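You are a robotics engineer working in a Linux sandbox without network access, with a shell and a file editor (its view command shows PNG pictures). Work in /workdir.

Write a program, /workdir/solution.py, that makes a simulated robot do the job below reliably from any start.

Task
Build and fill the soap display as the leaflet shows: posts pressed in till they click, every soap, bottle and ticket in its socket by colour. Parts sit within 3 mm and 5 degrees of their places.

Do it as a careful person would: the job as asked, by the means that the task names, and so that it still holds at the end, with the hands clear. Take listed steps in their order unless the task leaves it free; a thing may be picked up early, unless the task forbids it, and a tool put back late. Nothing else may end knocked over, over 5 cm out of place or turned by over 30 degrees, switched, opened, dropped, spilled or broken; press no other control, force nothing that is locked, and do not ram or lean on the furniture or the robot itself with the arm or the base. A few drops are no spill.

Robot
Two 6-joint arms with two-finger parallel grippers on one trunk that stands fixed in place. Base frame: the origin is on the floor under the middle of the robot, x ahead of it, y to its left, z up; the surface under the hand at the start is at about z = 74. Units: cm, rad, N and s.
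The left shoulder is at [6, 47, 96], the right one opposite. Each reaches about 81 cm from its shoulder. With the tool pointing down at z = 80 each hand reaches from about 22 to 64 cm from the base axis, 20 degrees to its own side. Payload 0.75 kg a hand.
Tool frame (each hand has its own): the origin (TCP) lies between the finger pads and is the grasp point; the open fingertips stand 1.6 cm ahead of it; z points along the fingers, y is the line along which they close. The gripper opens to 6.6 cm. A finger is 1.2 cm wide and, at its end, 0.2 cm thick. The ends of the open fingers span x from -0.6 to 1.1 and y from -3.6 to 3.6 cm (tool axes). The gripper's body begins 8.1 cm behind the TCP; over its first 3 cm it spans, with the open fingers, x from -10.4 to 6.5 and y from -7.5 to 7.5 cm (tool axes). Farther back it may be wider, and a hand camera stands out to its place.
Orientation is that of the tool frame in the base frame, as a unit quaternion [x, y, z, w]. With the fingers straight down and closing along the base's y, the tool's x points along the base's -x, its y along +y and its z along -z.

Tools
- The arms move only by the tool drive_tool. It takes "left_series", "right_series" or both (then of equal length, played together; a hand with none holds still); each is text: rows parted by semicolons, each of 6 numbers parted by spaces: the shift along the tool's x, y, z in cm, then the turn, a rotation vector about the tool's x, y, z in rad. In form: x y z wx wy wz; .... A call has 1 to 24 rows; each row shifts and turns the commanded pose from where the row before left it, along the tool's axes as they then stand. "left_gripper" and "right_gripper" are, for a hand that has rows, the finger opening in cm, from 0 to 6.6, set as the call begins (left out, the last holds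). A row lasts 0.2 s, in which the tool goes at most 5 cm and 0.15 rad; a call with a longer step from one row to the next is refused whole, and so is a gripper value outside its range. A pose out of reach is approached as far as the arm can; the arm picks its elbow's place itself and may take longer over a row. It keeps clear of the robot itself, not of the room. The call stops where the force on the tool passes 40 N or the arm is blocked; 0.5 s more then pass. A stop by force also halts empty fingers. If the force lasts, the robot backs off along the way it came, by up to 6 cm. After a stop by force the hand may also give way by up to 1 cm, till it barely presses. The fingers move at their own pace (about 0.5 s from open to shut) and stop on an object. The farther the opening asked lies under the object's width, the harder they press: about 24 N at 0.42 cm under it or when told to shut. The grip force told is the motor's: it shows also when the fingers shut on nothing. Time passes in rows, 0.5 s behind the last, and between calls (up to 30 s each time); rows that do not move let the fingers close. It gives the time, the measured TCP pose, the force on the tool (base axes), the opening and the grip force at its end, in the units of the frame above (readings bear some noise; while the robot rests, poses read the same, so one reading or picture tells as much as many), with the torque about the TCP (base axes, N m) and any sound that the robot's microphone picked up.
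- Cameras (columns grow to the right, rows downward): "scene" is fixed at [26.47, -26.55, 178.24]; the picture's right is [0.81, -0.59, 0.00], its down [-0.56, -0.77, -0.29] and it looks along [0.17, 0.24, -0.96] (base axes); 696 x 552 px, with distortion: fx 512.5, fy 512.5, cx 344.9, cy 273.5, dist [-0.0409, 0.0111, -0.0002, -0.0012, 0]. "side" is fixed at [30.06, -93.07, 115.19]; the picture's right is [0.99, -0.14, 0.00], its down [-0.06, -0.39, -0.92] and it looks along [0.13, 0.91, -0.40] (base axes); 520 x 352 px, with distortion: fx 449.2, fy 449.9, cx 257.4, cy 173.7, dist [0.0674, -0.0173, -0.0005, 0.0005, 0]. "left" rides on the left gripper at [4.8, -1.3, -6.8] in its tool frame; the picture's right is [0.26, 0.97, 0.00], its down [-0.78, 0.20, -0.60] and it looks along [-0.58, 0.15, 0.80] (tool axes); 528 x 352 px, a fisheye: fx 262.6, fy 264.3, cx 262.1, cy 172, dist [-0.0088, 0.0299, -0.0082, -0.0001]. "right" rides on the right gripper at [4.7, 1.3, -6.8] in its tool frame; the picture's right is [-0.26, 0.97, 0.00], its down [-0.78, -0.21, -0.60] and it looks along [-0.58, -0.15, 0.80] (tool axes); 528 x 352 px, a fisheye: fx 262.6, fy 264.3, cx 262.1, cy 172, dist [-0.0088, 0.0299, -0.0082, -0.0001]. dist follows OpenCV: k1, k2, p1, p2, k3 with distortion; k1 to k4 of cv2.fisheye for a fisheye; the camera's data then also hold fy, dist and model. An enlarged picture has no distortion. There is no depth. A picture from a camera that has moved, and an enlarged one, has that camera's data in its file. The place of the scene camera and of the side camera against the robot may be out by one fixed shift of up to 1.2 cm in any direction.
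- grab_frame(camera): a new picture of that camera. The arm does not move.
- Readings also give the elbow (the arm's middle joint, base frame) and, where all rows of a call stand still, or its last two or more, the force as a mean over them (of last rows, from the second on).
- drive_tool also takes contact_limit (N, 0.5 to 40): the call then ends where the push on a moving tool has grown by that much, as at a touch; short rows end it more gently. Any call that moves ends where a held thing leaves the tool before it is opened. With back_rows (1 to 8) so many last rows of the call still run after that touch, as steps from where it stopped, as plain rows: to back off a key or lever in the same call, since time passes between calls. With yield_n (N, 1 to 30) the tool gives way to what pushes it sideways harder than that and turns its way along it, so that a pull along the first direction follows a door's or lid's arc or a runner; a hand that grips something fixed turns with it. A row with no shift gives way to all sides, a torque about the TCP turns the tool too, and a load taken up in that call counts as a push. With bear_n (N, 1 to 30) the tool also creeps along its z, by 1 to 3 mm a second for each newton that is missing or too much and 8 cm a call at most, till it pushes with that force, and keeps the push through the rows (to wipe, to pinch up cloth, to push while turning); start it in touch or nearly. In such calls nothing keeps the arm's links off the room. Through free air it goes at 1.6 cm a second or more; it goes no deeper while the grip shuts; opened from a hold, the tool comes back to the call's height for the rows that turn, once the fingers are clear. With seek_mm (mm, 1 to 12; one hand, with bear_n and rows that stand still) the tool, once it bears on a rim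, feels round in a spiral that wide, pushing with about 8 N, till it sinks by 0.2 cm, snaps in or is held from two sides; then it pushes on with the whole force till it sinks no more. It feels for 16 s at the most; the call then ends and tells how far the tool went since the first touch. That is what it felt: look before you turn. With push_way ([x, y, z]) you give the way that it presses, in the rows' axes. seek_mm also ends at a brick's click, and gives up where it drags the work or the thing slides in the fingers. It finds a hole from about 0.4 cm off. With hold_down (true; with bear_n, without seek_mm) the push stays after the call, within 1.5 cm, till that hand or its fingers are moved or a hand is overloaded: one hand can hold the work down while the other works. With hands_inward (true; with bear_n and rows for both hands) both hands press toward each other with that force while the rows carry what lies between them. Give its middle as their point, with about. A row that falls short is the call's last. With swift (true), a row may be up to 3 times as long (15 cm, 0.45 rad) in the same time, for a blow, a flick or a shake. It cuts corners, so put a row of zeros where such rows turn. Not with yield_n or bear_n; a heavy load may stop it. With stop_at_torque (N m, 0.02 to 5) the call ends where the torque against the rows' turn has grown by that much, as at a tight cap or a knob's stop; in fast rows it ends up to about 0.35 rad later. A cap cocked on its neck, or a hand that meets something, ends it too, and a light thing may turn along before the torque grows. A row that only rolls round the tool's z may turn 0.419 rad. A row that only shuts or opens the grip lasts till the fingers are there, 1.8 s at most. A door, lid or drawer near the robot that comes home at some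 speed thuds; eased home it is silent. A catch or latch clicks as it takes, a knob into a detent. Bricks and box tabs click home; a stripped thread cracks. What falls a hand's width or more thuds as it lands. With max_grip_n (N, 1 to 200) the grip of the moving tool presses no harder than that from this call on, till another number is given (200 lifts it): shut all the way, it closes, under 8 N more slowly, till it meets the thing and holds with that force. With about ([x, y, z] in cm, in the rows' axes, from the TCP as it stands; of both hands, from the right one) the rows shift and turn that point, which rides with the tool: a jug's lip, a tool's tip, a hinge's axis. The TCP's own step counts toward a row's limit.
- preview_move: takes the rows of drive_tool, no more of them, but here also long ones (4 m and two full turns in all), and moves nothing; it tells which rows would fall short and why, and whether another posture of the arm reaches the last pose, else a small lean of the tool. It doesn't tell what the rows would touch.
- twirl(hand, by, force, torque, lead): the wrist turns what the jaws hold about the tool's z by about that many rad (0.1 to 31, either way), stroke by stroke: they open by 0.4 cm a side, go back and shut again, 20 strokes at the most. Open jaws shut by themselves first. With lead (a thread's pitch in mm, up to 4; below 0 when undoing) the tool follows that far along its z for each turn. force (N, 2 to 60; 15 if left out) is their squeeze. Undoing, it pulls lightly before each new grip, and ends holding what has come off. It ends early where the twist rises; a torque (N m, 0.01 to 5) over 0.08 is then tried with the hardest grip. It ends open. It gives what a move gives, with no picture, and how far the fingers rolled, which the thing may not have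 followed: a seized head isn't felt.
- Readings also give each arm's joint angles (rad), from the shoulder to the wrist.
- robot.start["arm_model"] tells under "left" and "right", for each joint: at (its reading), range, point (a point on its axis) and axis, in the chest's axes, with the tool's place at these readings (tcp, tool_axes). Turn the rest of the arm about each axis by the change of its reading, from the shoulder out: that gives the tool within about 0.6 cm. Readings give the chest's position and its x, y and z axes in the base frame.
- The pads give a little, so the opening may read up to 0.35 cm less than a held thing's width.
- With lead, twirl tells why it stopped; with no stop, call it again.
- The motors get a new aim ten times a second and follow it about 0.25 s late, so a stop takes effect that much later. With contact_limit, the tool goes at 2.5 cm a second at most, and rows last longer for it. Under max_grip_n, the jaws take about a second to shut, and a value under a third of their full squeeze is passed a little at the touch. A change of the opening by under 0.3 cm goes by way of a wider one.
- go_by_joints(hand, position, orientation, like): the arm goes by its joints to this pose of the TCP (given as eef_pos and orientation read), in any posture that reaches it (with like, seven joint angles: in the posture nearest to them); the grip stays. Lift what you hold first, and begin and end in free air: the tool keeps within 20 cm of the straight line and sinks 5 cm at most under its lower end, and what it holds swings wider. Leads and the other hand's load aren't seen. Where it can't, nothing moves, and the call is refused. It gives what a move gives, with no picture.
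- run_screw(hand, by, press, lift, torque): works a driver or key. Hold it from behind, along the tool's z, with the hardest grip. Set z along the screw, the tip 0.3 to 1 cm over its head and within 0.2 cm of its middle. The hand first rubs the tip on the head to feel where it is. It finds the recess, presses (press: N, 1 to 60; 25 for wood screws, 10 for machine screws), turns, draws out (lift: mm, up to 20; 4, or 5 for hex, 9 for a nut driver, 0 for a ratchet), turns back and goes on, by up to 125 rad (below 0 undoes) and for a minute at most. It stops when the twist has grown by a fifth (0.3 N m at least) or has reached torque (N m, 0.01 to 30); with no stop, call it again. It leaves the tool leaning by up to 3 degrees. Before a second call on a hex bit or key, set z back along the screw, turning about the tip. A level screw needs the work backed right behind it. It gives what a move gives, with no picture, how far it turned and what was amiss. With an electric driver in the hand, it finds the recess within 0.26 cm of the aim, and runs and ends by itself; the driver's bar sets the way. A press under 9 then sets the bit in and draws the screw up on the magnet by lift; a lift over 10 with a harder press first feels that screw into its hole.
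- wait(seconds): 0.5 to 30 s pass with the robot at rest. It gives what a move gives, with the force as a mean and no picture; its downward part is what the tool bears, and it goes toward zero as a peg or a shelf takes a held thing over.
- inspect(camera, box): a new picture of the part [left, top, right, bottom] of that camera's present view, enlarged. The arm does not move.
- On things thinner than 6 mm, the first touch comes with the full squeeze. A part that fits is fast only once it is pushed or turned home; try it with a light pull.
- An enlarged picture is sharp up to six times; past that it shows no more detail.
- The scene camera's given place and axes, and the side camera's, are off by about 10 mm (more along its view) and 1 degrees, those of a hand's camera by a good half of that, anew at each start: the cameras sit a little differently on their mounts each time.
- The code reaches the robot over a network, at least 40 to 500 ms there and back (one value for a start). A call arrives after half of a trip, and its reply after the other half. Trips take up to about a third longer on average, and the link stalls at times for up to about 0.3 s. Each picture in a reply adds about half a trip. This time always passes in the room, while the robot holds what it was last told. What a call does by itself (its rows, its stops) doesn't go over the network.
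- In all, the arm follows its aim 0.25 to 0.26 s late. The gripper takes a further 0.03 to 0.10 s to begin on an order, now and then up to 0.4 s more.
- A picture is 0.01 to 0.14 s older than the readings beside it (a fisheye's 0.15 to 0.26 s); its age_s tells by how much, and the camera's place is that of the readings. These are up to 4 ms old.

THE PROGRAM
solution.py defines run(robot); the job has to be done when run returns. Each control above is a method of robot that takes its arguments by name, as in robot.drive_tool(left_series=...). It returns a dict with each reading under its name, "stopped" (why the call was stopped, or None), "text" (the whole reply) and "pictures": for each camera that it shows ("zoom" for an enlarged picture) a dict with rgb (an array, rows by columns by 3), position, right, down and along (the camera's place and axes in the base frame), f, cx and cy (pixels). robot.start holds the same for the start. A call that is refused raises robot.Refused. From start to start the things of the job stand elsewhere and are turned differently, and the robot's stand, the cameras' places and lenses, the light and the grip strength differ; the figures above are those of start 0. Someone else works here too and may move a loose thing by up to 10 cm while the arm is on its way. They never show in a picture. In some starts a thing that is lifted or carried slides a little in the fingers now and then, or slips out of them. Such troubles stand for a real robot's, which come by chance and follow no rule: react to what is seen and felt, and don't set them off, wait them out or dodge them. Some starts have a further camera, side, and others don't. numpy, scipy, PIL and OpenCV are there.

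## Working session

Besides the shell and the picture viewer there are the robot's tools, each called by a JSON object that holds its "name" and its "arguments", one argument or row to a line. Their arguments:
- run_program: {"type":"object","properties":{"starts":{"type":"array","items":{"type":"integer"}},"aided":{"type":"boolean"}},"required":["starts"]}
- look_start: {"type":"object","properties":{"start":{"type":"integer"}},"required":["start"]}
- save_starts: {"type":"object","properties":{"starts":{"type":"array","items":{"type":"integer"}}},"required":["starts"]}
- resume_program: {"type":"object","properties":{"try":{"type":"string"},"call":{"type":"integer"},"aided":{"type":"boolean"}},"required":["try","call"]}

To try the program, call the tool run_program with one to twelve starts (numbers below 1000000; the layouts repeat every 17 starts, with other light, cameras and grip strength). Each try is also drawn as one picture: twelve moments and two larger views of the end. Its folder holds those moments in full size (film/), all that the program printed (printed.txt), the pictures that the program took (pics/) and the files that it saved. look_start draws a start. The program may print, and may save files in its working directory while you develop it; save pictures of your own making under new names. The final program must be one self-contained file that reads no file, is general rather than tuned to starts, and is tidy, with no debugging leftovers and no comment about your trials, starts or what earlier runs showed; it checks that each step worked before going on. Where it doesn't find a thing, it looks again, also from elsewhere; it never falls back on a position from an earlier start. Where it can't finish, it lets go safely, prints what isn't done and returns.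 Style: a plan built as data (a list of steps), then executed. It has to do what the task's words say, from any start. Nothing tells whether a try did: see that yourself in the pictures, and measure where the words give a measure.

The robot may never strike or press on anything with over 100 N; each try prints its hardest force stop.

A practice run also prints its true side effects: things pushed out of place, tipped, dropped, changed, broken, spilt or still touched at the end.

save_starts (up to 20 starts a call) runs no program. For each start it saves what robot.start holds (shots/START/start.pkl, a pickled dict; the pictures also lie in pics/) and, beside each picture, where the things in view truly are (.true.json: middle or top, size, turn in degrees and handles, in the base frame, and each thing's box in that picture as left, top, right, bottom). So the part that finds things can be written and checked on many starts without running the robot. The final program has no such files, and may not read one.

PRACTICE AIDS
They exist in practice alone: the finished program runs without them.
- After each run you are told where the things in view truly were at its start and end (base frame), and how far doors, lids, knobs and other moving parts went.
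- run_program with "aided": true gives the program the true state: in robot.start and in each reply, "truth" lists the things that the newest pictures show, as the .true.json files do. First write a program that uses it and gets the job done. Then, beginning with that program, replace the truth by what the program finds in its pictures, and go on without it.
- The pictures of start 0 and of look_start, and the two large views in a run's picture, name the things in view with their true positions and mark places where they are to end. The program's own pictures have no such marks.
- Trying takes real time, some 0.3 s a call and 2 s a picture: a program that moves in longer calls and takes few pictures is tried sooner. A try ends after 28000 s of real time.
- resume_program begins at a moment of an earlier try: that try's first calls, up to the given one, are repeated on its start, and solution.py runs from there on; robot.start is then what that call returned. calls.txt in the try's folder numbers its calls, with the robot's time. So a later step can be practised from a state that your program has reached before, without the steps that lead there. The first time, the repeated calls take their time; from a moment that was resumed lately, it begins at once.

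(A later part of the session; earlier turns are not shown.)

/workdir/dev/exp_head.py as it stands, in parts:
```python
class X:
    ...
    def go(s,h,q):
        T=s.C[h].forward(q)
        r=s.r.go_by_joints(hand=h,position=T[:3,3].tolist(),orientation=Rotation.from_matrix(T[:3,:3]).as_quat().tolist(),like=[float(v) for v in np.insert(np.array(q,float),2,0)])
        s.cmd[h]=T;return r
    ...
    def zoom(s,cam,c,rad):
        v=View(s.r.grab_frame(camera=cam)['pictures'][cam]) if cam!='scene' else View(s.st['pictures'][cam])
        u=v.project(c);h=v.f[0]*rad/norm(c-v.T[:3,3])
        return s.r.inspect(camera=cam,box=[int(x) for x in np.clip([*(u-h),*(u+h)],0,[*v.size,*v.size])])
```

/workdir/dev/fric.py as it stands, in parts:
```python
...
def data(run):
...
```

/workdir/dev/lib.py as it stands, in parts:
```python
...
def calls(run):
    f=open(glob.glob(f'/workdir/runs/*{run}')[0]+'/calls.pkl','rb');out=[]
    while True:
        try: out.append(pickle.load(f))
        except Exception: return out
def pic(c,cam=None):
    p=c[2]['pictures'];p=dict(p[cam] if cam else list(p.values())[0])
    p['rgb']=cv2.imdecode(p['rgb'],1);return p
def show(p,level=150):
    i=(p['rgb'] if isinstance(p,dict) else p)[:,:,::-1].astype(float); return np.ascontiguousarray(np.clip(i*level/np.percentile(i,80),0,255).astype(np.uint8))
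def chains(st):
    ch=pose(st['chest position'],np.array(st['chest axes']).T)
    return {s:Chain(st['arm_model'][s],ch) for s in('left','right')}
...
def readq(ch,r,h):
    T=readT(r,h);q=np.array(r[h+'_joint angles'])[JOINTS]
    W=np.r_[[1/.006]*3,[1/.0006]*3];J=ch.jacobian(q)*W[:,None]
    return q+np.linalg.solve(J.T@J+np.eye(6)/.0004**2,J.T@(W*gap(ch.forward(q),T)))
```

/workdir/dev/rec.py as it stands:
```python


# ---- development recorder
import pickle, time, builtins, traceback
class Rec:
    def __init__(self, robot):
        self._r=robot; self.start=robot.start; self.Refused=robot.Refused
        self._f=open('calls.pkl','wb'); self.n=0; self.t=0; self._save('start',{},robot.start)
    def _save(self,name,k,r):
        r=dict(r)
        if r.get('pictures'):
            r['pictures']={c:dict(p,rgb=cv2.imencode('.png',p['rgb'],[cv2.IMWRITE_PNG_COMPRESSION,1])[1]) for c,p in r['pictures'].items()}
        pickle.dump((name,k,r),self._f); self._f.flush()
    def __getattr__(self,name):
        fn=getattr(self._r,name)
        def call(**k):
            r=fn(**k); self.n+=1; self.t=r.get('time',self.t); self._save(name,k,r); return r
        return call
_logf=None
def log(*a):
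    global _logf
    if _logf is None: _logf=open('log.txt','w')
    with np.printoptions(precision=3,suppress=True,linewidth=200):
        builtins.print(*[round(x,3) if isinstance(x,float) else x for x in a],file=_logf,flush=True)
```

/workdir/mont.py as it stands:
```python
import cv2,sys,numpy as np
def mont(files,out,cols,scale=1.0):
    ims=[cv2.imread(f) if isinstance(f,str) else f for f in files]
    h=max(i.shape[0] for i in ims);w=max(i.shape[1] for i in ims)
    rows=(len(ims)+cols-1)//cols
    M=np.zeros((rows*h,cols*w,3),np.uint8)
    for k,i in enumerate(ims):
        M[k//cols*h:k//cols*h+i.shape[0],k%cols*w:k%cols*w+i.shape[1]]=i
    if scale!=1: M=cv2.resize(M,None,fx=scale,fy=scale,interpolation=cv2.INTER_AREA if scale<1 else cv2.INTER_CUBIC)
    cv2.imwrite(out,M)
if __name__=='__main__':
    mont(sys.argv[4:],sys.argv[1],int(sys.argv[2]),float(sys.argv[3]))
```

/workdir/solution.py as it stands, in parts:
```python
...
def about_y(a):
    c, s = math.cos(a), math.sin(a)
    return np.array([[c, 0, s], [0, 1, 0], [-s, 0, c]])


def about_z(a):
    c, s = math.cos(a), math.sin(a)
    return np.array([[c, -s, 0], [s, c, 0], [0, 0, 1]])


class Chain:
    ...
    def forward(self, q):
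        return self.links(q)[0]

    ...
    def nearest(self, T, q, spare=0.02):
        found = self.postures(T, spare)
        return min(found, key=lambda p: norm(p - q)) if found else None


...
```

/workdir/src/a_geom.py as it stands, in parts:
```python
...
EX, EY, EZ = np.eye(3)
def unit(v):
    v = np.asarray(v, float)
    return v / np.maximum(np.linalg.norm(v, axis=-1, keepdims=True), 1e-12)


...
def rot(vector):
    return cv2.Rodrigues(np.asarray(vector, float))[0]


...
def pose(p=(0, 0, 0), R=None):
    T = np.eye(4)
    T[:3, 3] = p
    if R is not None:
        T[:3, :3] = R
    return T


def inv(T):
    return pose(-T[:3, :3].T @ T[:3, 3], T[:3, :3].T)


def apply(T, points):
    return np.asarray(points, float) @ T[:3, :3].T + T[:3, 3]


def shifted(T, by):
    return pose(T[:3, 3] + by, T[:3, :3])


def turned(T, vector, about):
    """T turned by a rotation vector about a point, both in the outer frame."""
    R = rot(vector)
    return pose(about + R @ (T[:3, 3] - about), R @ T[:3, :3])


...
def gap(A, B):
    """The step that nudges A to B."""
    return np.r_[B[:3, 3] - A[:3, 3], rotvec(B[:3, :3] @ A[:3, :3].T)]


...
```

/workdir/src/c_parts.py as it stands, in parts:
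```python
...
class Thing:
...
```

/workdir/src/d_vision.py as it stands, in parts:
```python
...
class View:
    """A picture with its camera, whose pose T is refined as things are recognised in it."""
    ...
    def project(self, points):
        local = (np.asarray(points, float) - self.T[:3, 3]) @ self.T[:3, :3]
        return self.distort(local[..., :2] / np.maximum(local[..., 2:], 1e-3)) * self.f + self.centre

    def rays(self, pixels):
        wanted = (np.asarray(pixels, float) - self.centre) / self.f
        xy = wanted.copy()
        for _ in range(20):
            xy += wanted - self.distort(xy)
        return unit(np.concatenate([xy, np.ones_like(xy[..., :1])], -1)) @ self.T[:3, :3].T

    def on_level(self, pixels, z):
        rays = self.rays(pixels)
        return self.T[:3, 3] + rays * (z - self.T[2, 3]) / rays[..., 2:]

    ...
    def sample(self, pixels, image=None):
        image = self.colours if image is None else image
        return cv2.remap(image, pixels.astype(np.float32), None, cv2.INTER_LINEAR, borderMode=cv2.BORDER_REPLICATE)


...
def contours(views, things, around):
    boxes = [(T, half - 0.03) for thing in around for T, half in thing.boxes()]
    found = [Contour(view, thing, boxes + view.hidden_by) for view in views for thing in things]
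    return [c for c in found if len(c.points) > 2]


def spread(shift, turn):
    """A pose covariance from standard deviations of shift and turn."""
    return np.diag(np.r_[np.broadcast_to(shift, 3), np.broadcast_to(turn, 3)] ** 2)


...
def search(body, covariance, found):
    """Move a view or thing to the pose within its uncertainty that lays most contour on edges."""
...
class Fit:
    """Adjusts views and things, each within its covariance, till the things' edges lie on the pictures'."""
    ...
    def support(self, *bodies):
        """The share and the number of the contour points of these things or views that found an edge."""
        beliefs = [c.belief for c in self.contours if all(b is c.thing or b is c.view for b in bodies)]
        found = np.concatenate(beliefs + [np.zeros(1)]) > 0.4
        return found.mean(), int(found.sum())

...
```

View /workdir/v/a.png

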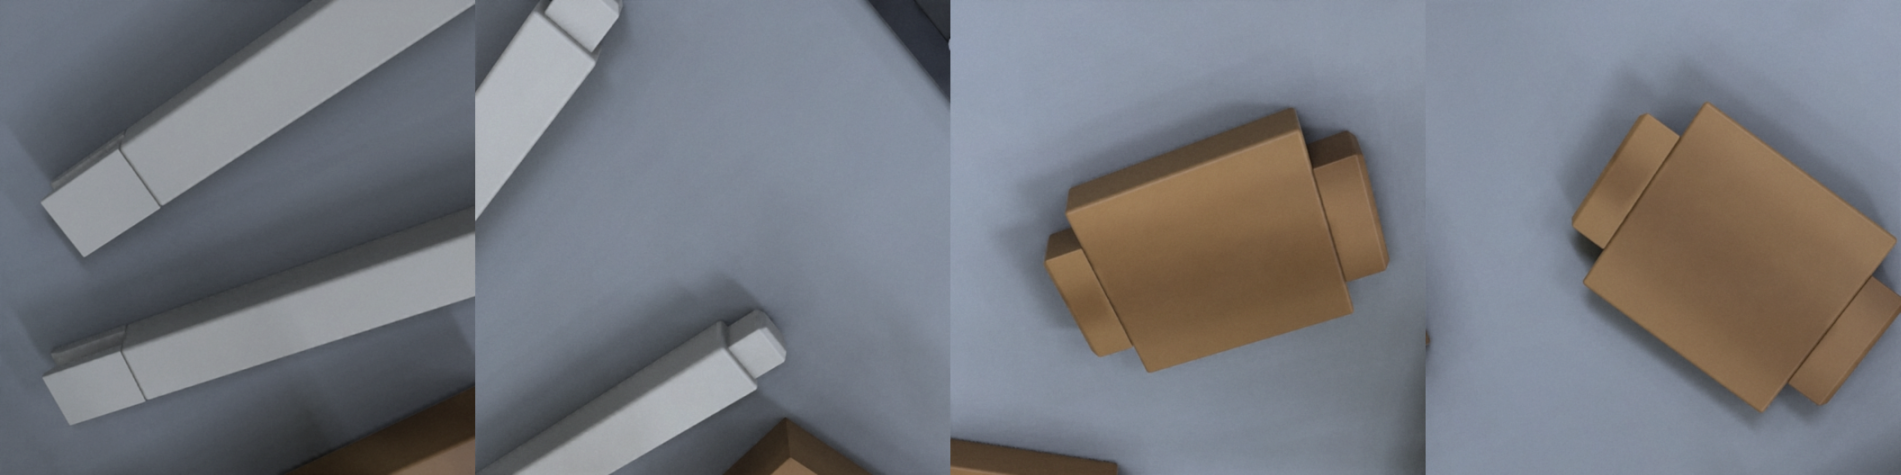

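View /workdir/v/b.png

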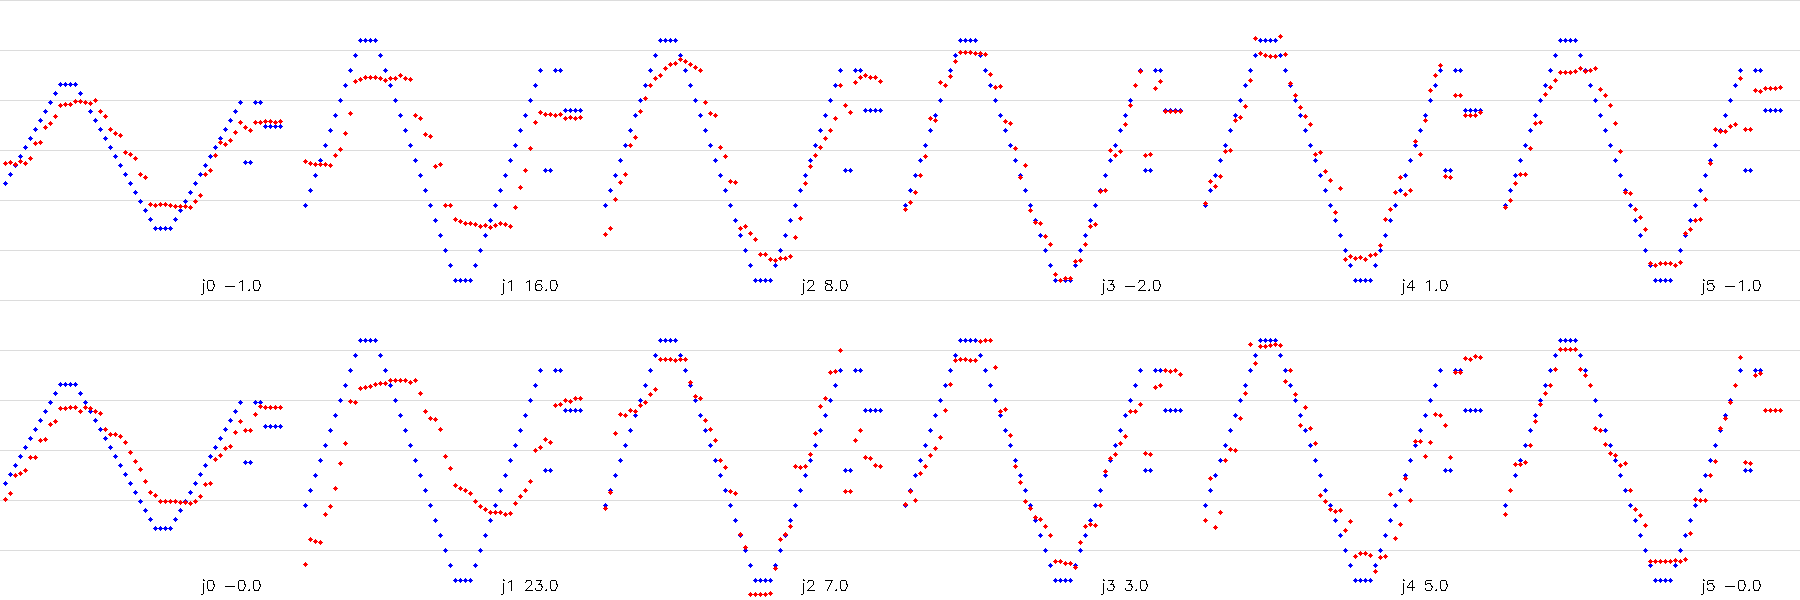

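```bash
cd /workdir; cat > /tmp/a.py <<'E'
exec(open('/workdir/dev/lib.py').read())
C=calls('008_start0');ch=chains(C[0][2])['right']
x=np.array([[0.023, 0.009, -0.009, -0.076, -0.006, 0.04], [-0.388, -0.233, 0.401, 0.005, 0.007, 0.011], [-0.488, 0.379, -0.025, -0.003, -0.007, 0.001]])
th=[Thing(*t) for t in pickle.load(open('dev/cal0.pkl','rb'))[1]]
D=pickle.load(open('runs/004_start0/data.pkl','rb'))
sv=View(D['scene']);cov=spread(1,.02);T0=sv.T;search(sv,cov,contours([sv],th,th));f=Fit([sv],th,{sv:cov},th,{sv:T0});print(gap(T0,sv.T),f.support(sv))
V=[]
for c in C[1:]:
    if 'time' in c[2]: last=c[2]
    if c[0]=='inspect':
        q=readq(ch,last,'right');Tt=shifted(turned(ch.forward(q+x[0]),x[2,3:],ch.shoulder),x[2,:3]);v=View(pic(c))
        v.T=sv.T if c[1]['camera']=='scene' else Tt@inv(ch.forward(q))@v.T@pose(x[1,:3],rot(x[1,3:]))
        V.append((v,Tt))
def rect(v,O,a,b,ra,rb,s,gam=.5):
    A,B=np.meshgrid(np.arange(*ra,1/s),np.arange(*rb,1/s));im=v.sample(v.project(O+A[...,None]*a+B[...,None]*b),v.rgb)
    im=np.clip((im[...,::-1]/150.)**gam*255,0,255).astype(np.uint8).copy()
    for i in range(int(np.ceil(ra[0])),int(ra[1])+1):
        for j in range(int(np.ceil(rb[0])),int(rb[1])+1): cv2.circle(im,(int((i-ra[0])*s),int((j-rb[0])*s)),2 if i%5==0 and j%5==0 else 1,(0,0,255) if i==0 or j==0 else (0,255,255),-1)
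    return im
I=[]
for k,ax,ra,rb,s in [(4,1,(-23,3),(-9,9),30),(6,0,(-23,3),(-12,8),30),(5,1,(-12,3),(-6,6),50),(7,0,(-12,3),(-5,7),50)]:
    v,T=V[k];print(apply(inv(T),v.T[:3,3]));I.append(rect(v,T[:3,3],T[:3,2],T[:3,ax],ra,rb,s))
mont(I,'v/a.png',2)
v=View(D['posts']);v.T=sv.T
def al(p,q,z,ra,rb,s):
    P=v.on_level(np.array([p,q])/.9,z);a=unit(P[1]-P[0]);return rect(v,P[0],a,np.cross(a,EZ),ra,rb,s,1)
a=al([76,181],[404,5],75.4,(-1,24),(-1.5,1.5),60);b=al([233,342],[366,403],75.2,(-1,9),(-3.5,3.5),60)
v=View(D['rack']);v.T=sv.T;c=rect(v,np.array([40.5,12.5,75.4]),EX,-EY,(-11,11),(-4,4),40,1)
M=np.zeros((600,1500,3),np.uint8);M[:180]=a;M[180:,:600]=b;M[180:500,600:1480]=c;cv2.imwrite('v/b.png',M)
E
python3 /tmp/a.py
```

```text
[ 0.318 -1.851  0.767 -0.021 -0.     0.007] (np.float64(0.6591695501730104), 1143)
[-82.427   6.365 -33.749]
[  5.658  82.45  -33.848]
[-82.429   6.394 -33.742]
[  5.658  82.45  -33.848]
```

View /workdir/v/a.png

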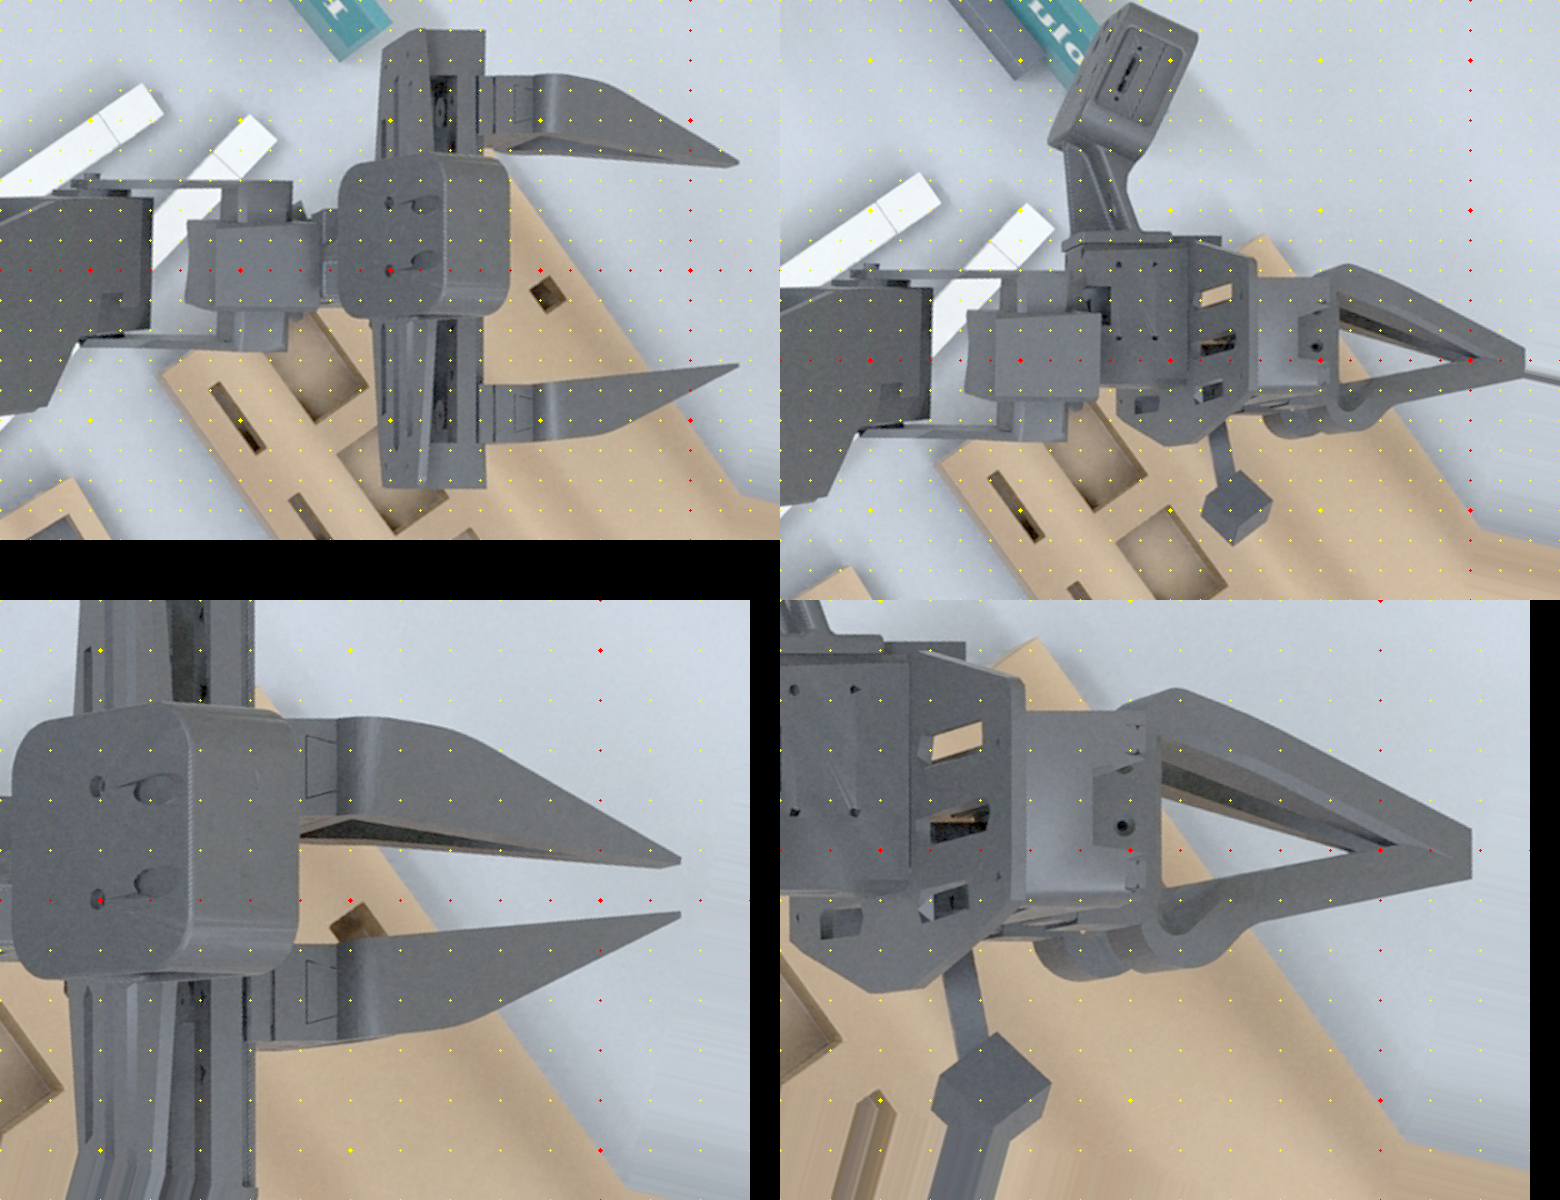

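View /workdir/v/b.png

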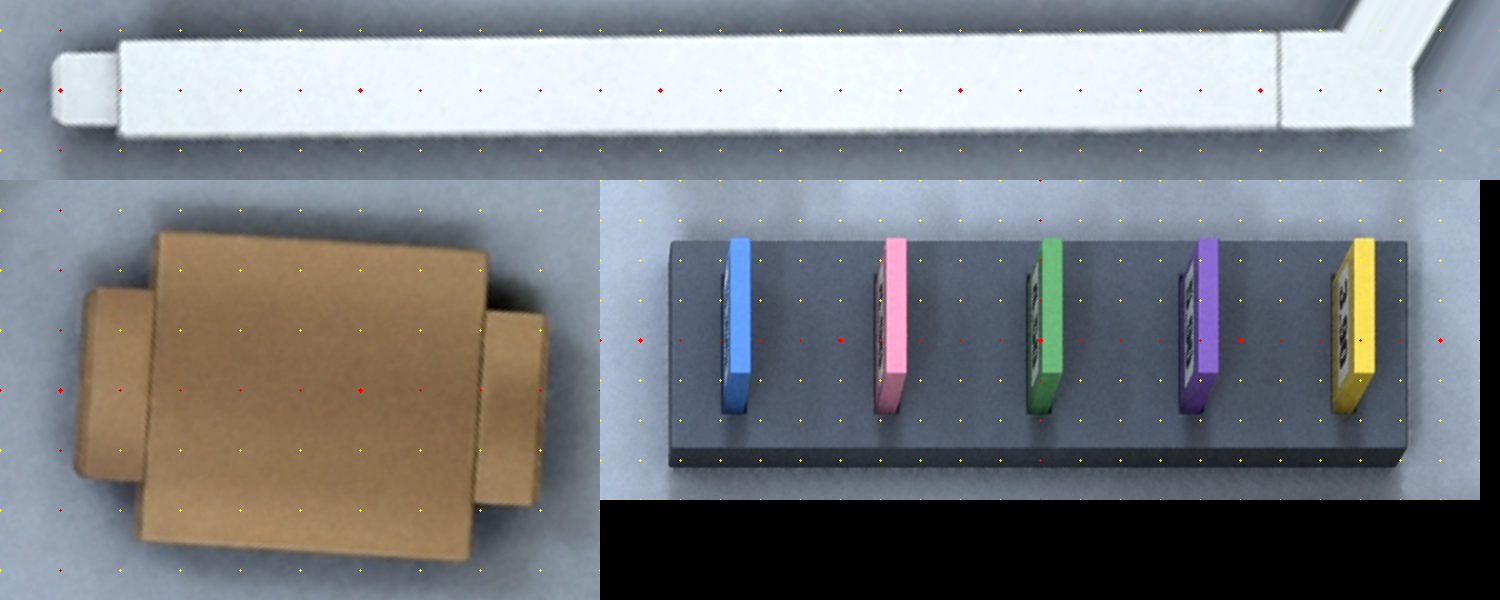

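```bash
cd /workdir
cat > /tmp/e.py <<'E'
def run(robot):
    x=X(robot);h='right';C=x.C[h]
    x.go('left',[-.9,0,1.5,0,1.5,0]);x.go('right',[-1.2,0,1.5,0,1.5,0])
    for c,r in [([62.4,27.2,78.6],8),([58,-38,77],9),([80,12,86],24),([42,-26,75],14),([50,-5,76],25),([50,-62,76],14)]: x.zoom('side',np.array(c,float),r)
    q=np.array([.6,.2,1.7,.3,1.1,.5])
    for c,yaw,tilt,rad in [([48.5,-30,74.7],1.5,.9,3),([48.5,-30,74.7],1.5,.9,9)]:
        R=about_z(yaw)@about_y(np.pi-tilt);T=pose(np.array(c)-R@[1,0,13],R)
        q=C.nearest(T,q);x.go(h,q);x.r.wait(seconds=.5);x.zoom(h,np.array(c,float),rad)
E
cat src/*.py dev/rec.py dev/exp_head.py /tmp/e.py > solution.py
```

```text
(no output)
```

{"name": "run_program", "arguments": {
  "starts": [0],
  "aided": true
}}

```text
start 0: the program ran to its end; ended at 14 s after 22 calls; force stops 0; side effects: none; picture: runs/009_start0/film.png
truly, at the start (base frame, cm): display base middle [50.8, -6.7, 75.1], turned -87.0 degrees; shelf support middle [35.2, -40.3, 74.6], turned 117.0 degrees; shelf support middle [45.7, -45.1, 74.6], turned 84.0 degrees; bottle shelf middle [33.6, -6.9, 74.9], turned 97.0 degrees; header board middle [58.0, -38.0, 77.9], turned -90.0 degrees; pink soap box middle [43.2, 24.6, 77.3], turned -72.0 degrees; pink price ticket middle [36.7, 12.5, 76.1], turned -90.0 degrees; yellow soap box middle [33.3, 23.4, 77.3], turned 20.0 degrees; yellow price ticket middle [48.1, 12.5, 76.1], turned -90.0 degrees; green soap box middle [56.2, 20.0, 77.3], turned 130.0 degrees; green price ticket middle [40.5, 12.5, 76.1], turned -90.0 degrees; blue soap box middle [63.4, 5.3, 77.3], turned -116.0 degrees; blue price ticket middle [32.9, 12.5, 76.1], turned -90.0 degrees; purple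 soap box middle [49.8, 25.5, 77.3], turned 37.0 degrees; purple price ticket middle [44.3, 12.5, 76.1], turned -90.0 degrees; orange hand wash bottle middle [62.4, 27.2, 78.6], turned 4.0 degrees
truly, at the end (base frame, cm): display base middle [50.8, -6.7, 75.1], turned -87.0 degrees; shelf support middle [35.2, -40.3, 74.6], turned 117.0 degrees; shelf support middle [45.7, -45.1, 74.6], turned 84.0 degrees; bottle shelf middle [33.6, -6.9, 74.9], turned 97.0 degrees; header board middle [58.0, -38.0, 77.9], turned -90.0 degrees; pink soap box middle [43.2, 24.6, 77.3], turned -72.0 degrees; pink price ticket middle [36.7, 12.5, 76.1], turned -90.0 degrees; yellow soap box middle [33.3, 23.4, 77.3], turned 20.0 degrees; yellow price ticket middle [48.1, 12.5, 76.1], turned -90.0 degrees; green soap box middle [56.2, 20.0, 77.3], turned 130.0 degrees; green price ticket middle [40.5, 12.5, 76.1], turned -90.0 degrees; blue soap box middle [63.4, 5.3, 77.3], turned -116.0 degrees; blue price ticket middle [32.9, 12.5, 76.1], turned -90.0 degrees; purple soap box middle [49.8, 25.5, 77.3], turned 37.0 degrees; purple price ticket middle [44.3, 12.5, 76.1], turned -90.0 degrees; orange hand wash bottle middle [62.4, 27.2, 78.6], turned 4.0 degrees
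```

```bash
cd /workdir; cat >> dev/lib.py <<'E'
def rect(v,O,a,b,ra,rb,s,gam=1):
    A,B=np.meshgrid(np.arange(*ra,1/s),np.arange(*rb,1/s));im=v.sample(v.project(np.array(O,float)+A[...,None]*a+B[...,None]*b),v.rgb)
    im=np.clip((im[...,::-1]/150.)**gam*255,0,255).astype(np.uint8).copy()
    for i in range(int(np.ceil(ra[0])),int(ra[1])+1):
        for j in range(int(np.ceil(rb[0])),int(rb[1])+1): cv2.circle(im,(int((i-ra[0])*s),int((j-rb[0])*s)),2 if i%5==0 and j%5==0 else int(s>15),(0,0,255) if i==0 or j==0 else (0,255,255),-1)
    return im
E
cat > /tmp/a.py <<'E'
exec(open('/workdir/dev/lib.py').read())
C=calls('009_start0');th=[Thing(*t) for t in pickle.load(open('dev/cal0.pkl','rb'))[1]]
V=[View(pic(c)) for c in C[1:] if c[0]=='inspect']
def cal(sv):
    cov=spread(1,.02);T0=sv.T;search(sv,cov,contours([sv],th,th));f=Fit([sv],th,{sv:cov},th,{sv:T0});print(f.support(sv))
cal(V[4])
for v in V[:6]: v.T=V[4].T
d=unit([32.4,120,0]);a=np.cross(d,EZ)
D=pickle.load(open('runs/004_start0/data.pkl','rb'));sv=View(D['scene']);cal(sv)
mont([rect(V[0],[62.4,27.2,74],a,-EZ,(-4,4),(-10.5,1),45),show(V[1].rgb),show(V[2].rgb),show(V[5].rgb),show(V[6].rgb),show(V[7].rgb)],'v/a.png',3)
print('leaflet foot',sv.on_level(np.array([[331,103],[460,224]]),74),'table',sv.on_level(np.array([[164,185],[335,81],[330,425],[417,550],[610,262]]),74))
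r=sv.rays(np.array([552,118.]));print([sv.T[:3,3]+r*(z-sv.T[2,3])/r[2] for z in (90,95,100)])
pickle.dump((V[4].T,sv.T),open('/tmp/T.pkl','wb'))
E
python3 /tmp/a.py
```

```text
(np.float64(0.7333725721012361), 1246)
(np.float64(0.6591695501730104), 1143)
leaflet foot [[ 67.431  31.471  74.   ]
 [ 72.875 -10.1    74.   ]] table [[ 24.572  35.818  74.   ]
 [ 71.771  35.936  74.   ]
 [ 25.022 -28.098  74.   ]
 [ 25.147 -56.074  74.   ]
 [ 94.301 -36.152  74.   ]]
[array([95.769, -5.988, 90.   ]), array([91.894, -7.247, 95.   ]), array([ 88.019,  -8.506, 100.   ])]
```

View /workdir/v/a.png

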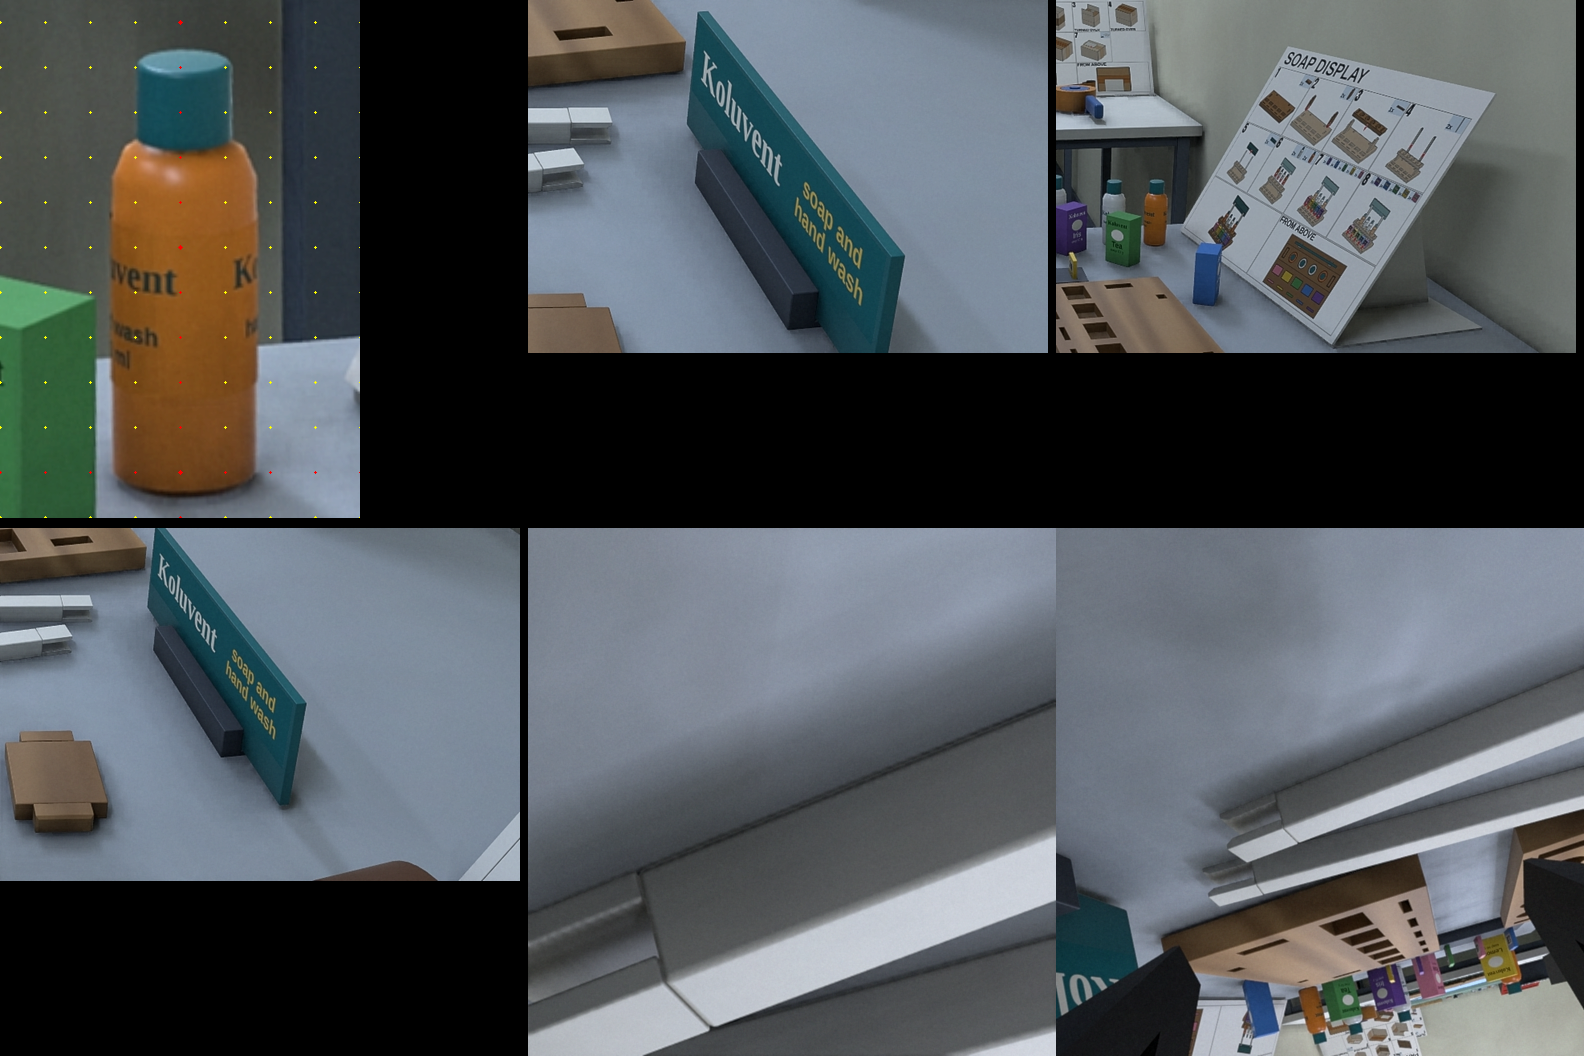

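```bash
cd /workdir && wc -l src/* dev/*.py && cat src/a_geom.py src/b_kin.py
```

```text
   73 src/a_geom.py
   78 src/b_kin.py
   86 src/c_parts.py
  253 src/d_vision.py
   19 dev/calib1.py
   25 dev/calib2.py
   23 dev/exp_head.py
   26 dev/fric.py
   47 dev/lib.py
   49 dev/meas.py
   24 dev/rec.py
  703 total
import itertools
import math

import cv2
import numpy as np
from scipy.spatial.transform import Rotation

cv2.setNumThreads(1)

# ---------------------------------------------------------------- geometry (cm, rad)

EX, EY, EZ = np.eye(3)


def unit(v):
    v = np.asarray(v, float)
    return v / np.maximum(np.linalg.norm(v, axis=-1, keepdims=True), 1e-12)


def norm(v):
    return float(np.linalg.norm(v))


def rot(vector):
    return cv2.Rodrigues(np.asarray(vector, float))[0]


def rotvec(R):
    return Rotation.from_matrix(R).as_rotvec()


def pose(p=(0, 0, 0), R=None):
    T = np.eye(4)
    T[:3, 3] = p
    if R is not None:
        T[:3, :3] = R
    return T


def inv(T):
    return pose(-T[:3, :3].T @ T[:3, 3], T[:3, :3].T)


def apply(T, points):
    return np.asarray(points, float) @ T[:3, :3].T + T[:3, 3]


def shifted(T, by):
    return pose(T[:3, 3] + by, T[:3, :3])


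def turned(T, vector, about):
    """T turned by a rotation vector about a point, both in the outer frame."""
    R = rot(vector)
    return pose(about + R @ (T[:3, 3] - about), R @ T[:3, :3])


def nudged(T, step):
    """T shifted by step[:3] and turned about its own origin by step[3:], in outer axes."""
    return pose(T[:3, 3] + step[:3], rot(step[3:]) @ T[:3, :3])


def gap(A, B):
    """The step that nudges A to B."""
    return np.r_[B[:3, 3] - A[:3, 3], rotvec(B[:3, :3] @ A[:3, :3].T)]


def wrap(angle, period=2 * math.pi):
    return (angle + period / 2) % period - period / 2


def heading(v):
    return math.atan2(v[1], v[0])


# ---------------------------------------------------------------- arm kinematics

JOINTS = [0, 1, 3, 4, 5, 6]  # the third of the seven readings is a locked joint


def about_y(a):
    c, s = math.cos(a), math.sin(a)
    return np.array([[c, 0, s], [0, 1, 0], [-s, 0, c]])


def about_z(a):
    c, s = math.cos(a), math.sin(a)
    return np.array([[c, -s, 0], [s, c, 0], [0, 0, 1]])


class Chain:
    """Waist, shoulder, elbow and a roll-pitch-roll wrist, sized from the robot's own arm model."""

    def __init__(self, model, chest):
        points = np.array(model["point"], float)[JOINTS]
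        at = np.array(model["at"], float)[JOINTS]
        self.limits = np.array(model["range"], float)[JOINTS]
        self.mirror = float(np.sign(model["axis"][0][2]))
        self.root = chest @ pose(points[1])
        self.from_base = inv(self.root)
        self.shoulder = self.root[:3, 3]
        upper = about_z(-self.mirror * at[0]) @ (points[2] - points[1])
        self.upper = norm(upper)
        self.crook = math.atan2(upper[0], upper[2]) - at[1]
        self.fore = norm(points[4] - points[2])
        self.hand = norm(np.array(model["tcp"]) - points[4])

    def links(self, q):
        """The tool pose, a point on each joint's axis, and the axes."""
        m = self.mirror
        R0 = self.root[:3, :3] @ about_z(m * q[0])
        elbow = self.shoulder + self.upper * (R0 @ about_y(q[1] + self.crook))[:, 2]
        R1 = R0 @ about_y(q[1] + q[2]) @ about_z(m * q[3])
        wrist = elbow + self.fore * R1[:, 2]
        R2 = R1 @ about_y(q[4]) @ about_z(m * q[5])
        points = np.array([self.shoulder, self.shoulder, elbow, wrist, wrist, wrist])
        axes = np.array([m * R0[:, 2], R0[:, 1], R0[:, 1], m * R1[:, 2], R1[:, 1], m * R2[:, 2]])
        return pose(wrist + self.hand * R2[:, 2], R2), points, axes

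    def forward(self, q):
        return self.links(q)[0]

    def jacobian(self, q):
        T, points, axes = self.links(q)
        return np.vstack([np.cross(axes, T[:3, 3] - points).T, axes.T])

    def postures(self, T, spare=0.06):
        """All joint sets that reach T with some range to spare."""
        T = self.from_base @ T
        w = T[:3, 3] - self.hand * T[:3, 2]
        cosine = (w @ w - self.upper ** 2 - self.fore ** 2) / (2 * self.upper * self.fore)
        if abs(cosine) > math.cos(3 * spare):
            return []
        bend = math.acos(cosine)
        waist = math.atan2(w[1], w[0])
        lean = math.atan2(math.hypot(w[0], w[1]), w[2]) - math.atan2(
            self.fore * math.sin(bend), self.upper + self.fore * cosine)
        W = (about_z(waist) @ about_y(lean + bend)).T @ T[:3, :3]
        pitch = math.acos(max(-1, min(1, W[2, 2])))
        first, last = math.atan2(W[1, 2], W[0, 2]), math.atan2(W[2, 1], -W[2, 0])
        m, found = self.mirror, []
        for flip, sign in ((0, 1), (math.pi, -1)):
            q = np.array([m * waist, lean - self.crook, bend + self.crook,
                          m * wrap(first + flip), sign * pitch, m * wrap(last + flip)])
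            if np.all(q > self.limits[:, 0] + spare) and np.all(q < self.limits[:, 1] - spare):
                found.append(q)
        return found

    def nearest(self, T, q, spare=0.02):
        found = self.postures(T, spare)
        return min(found, key=lambda p: norm(p - q)) if found else None
```

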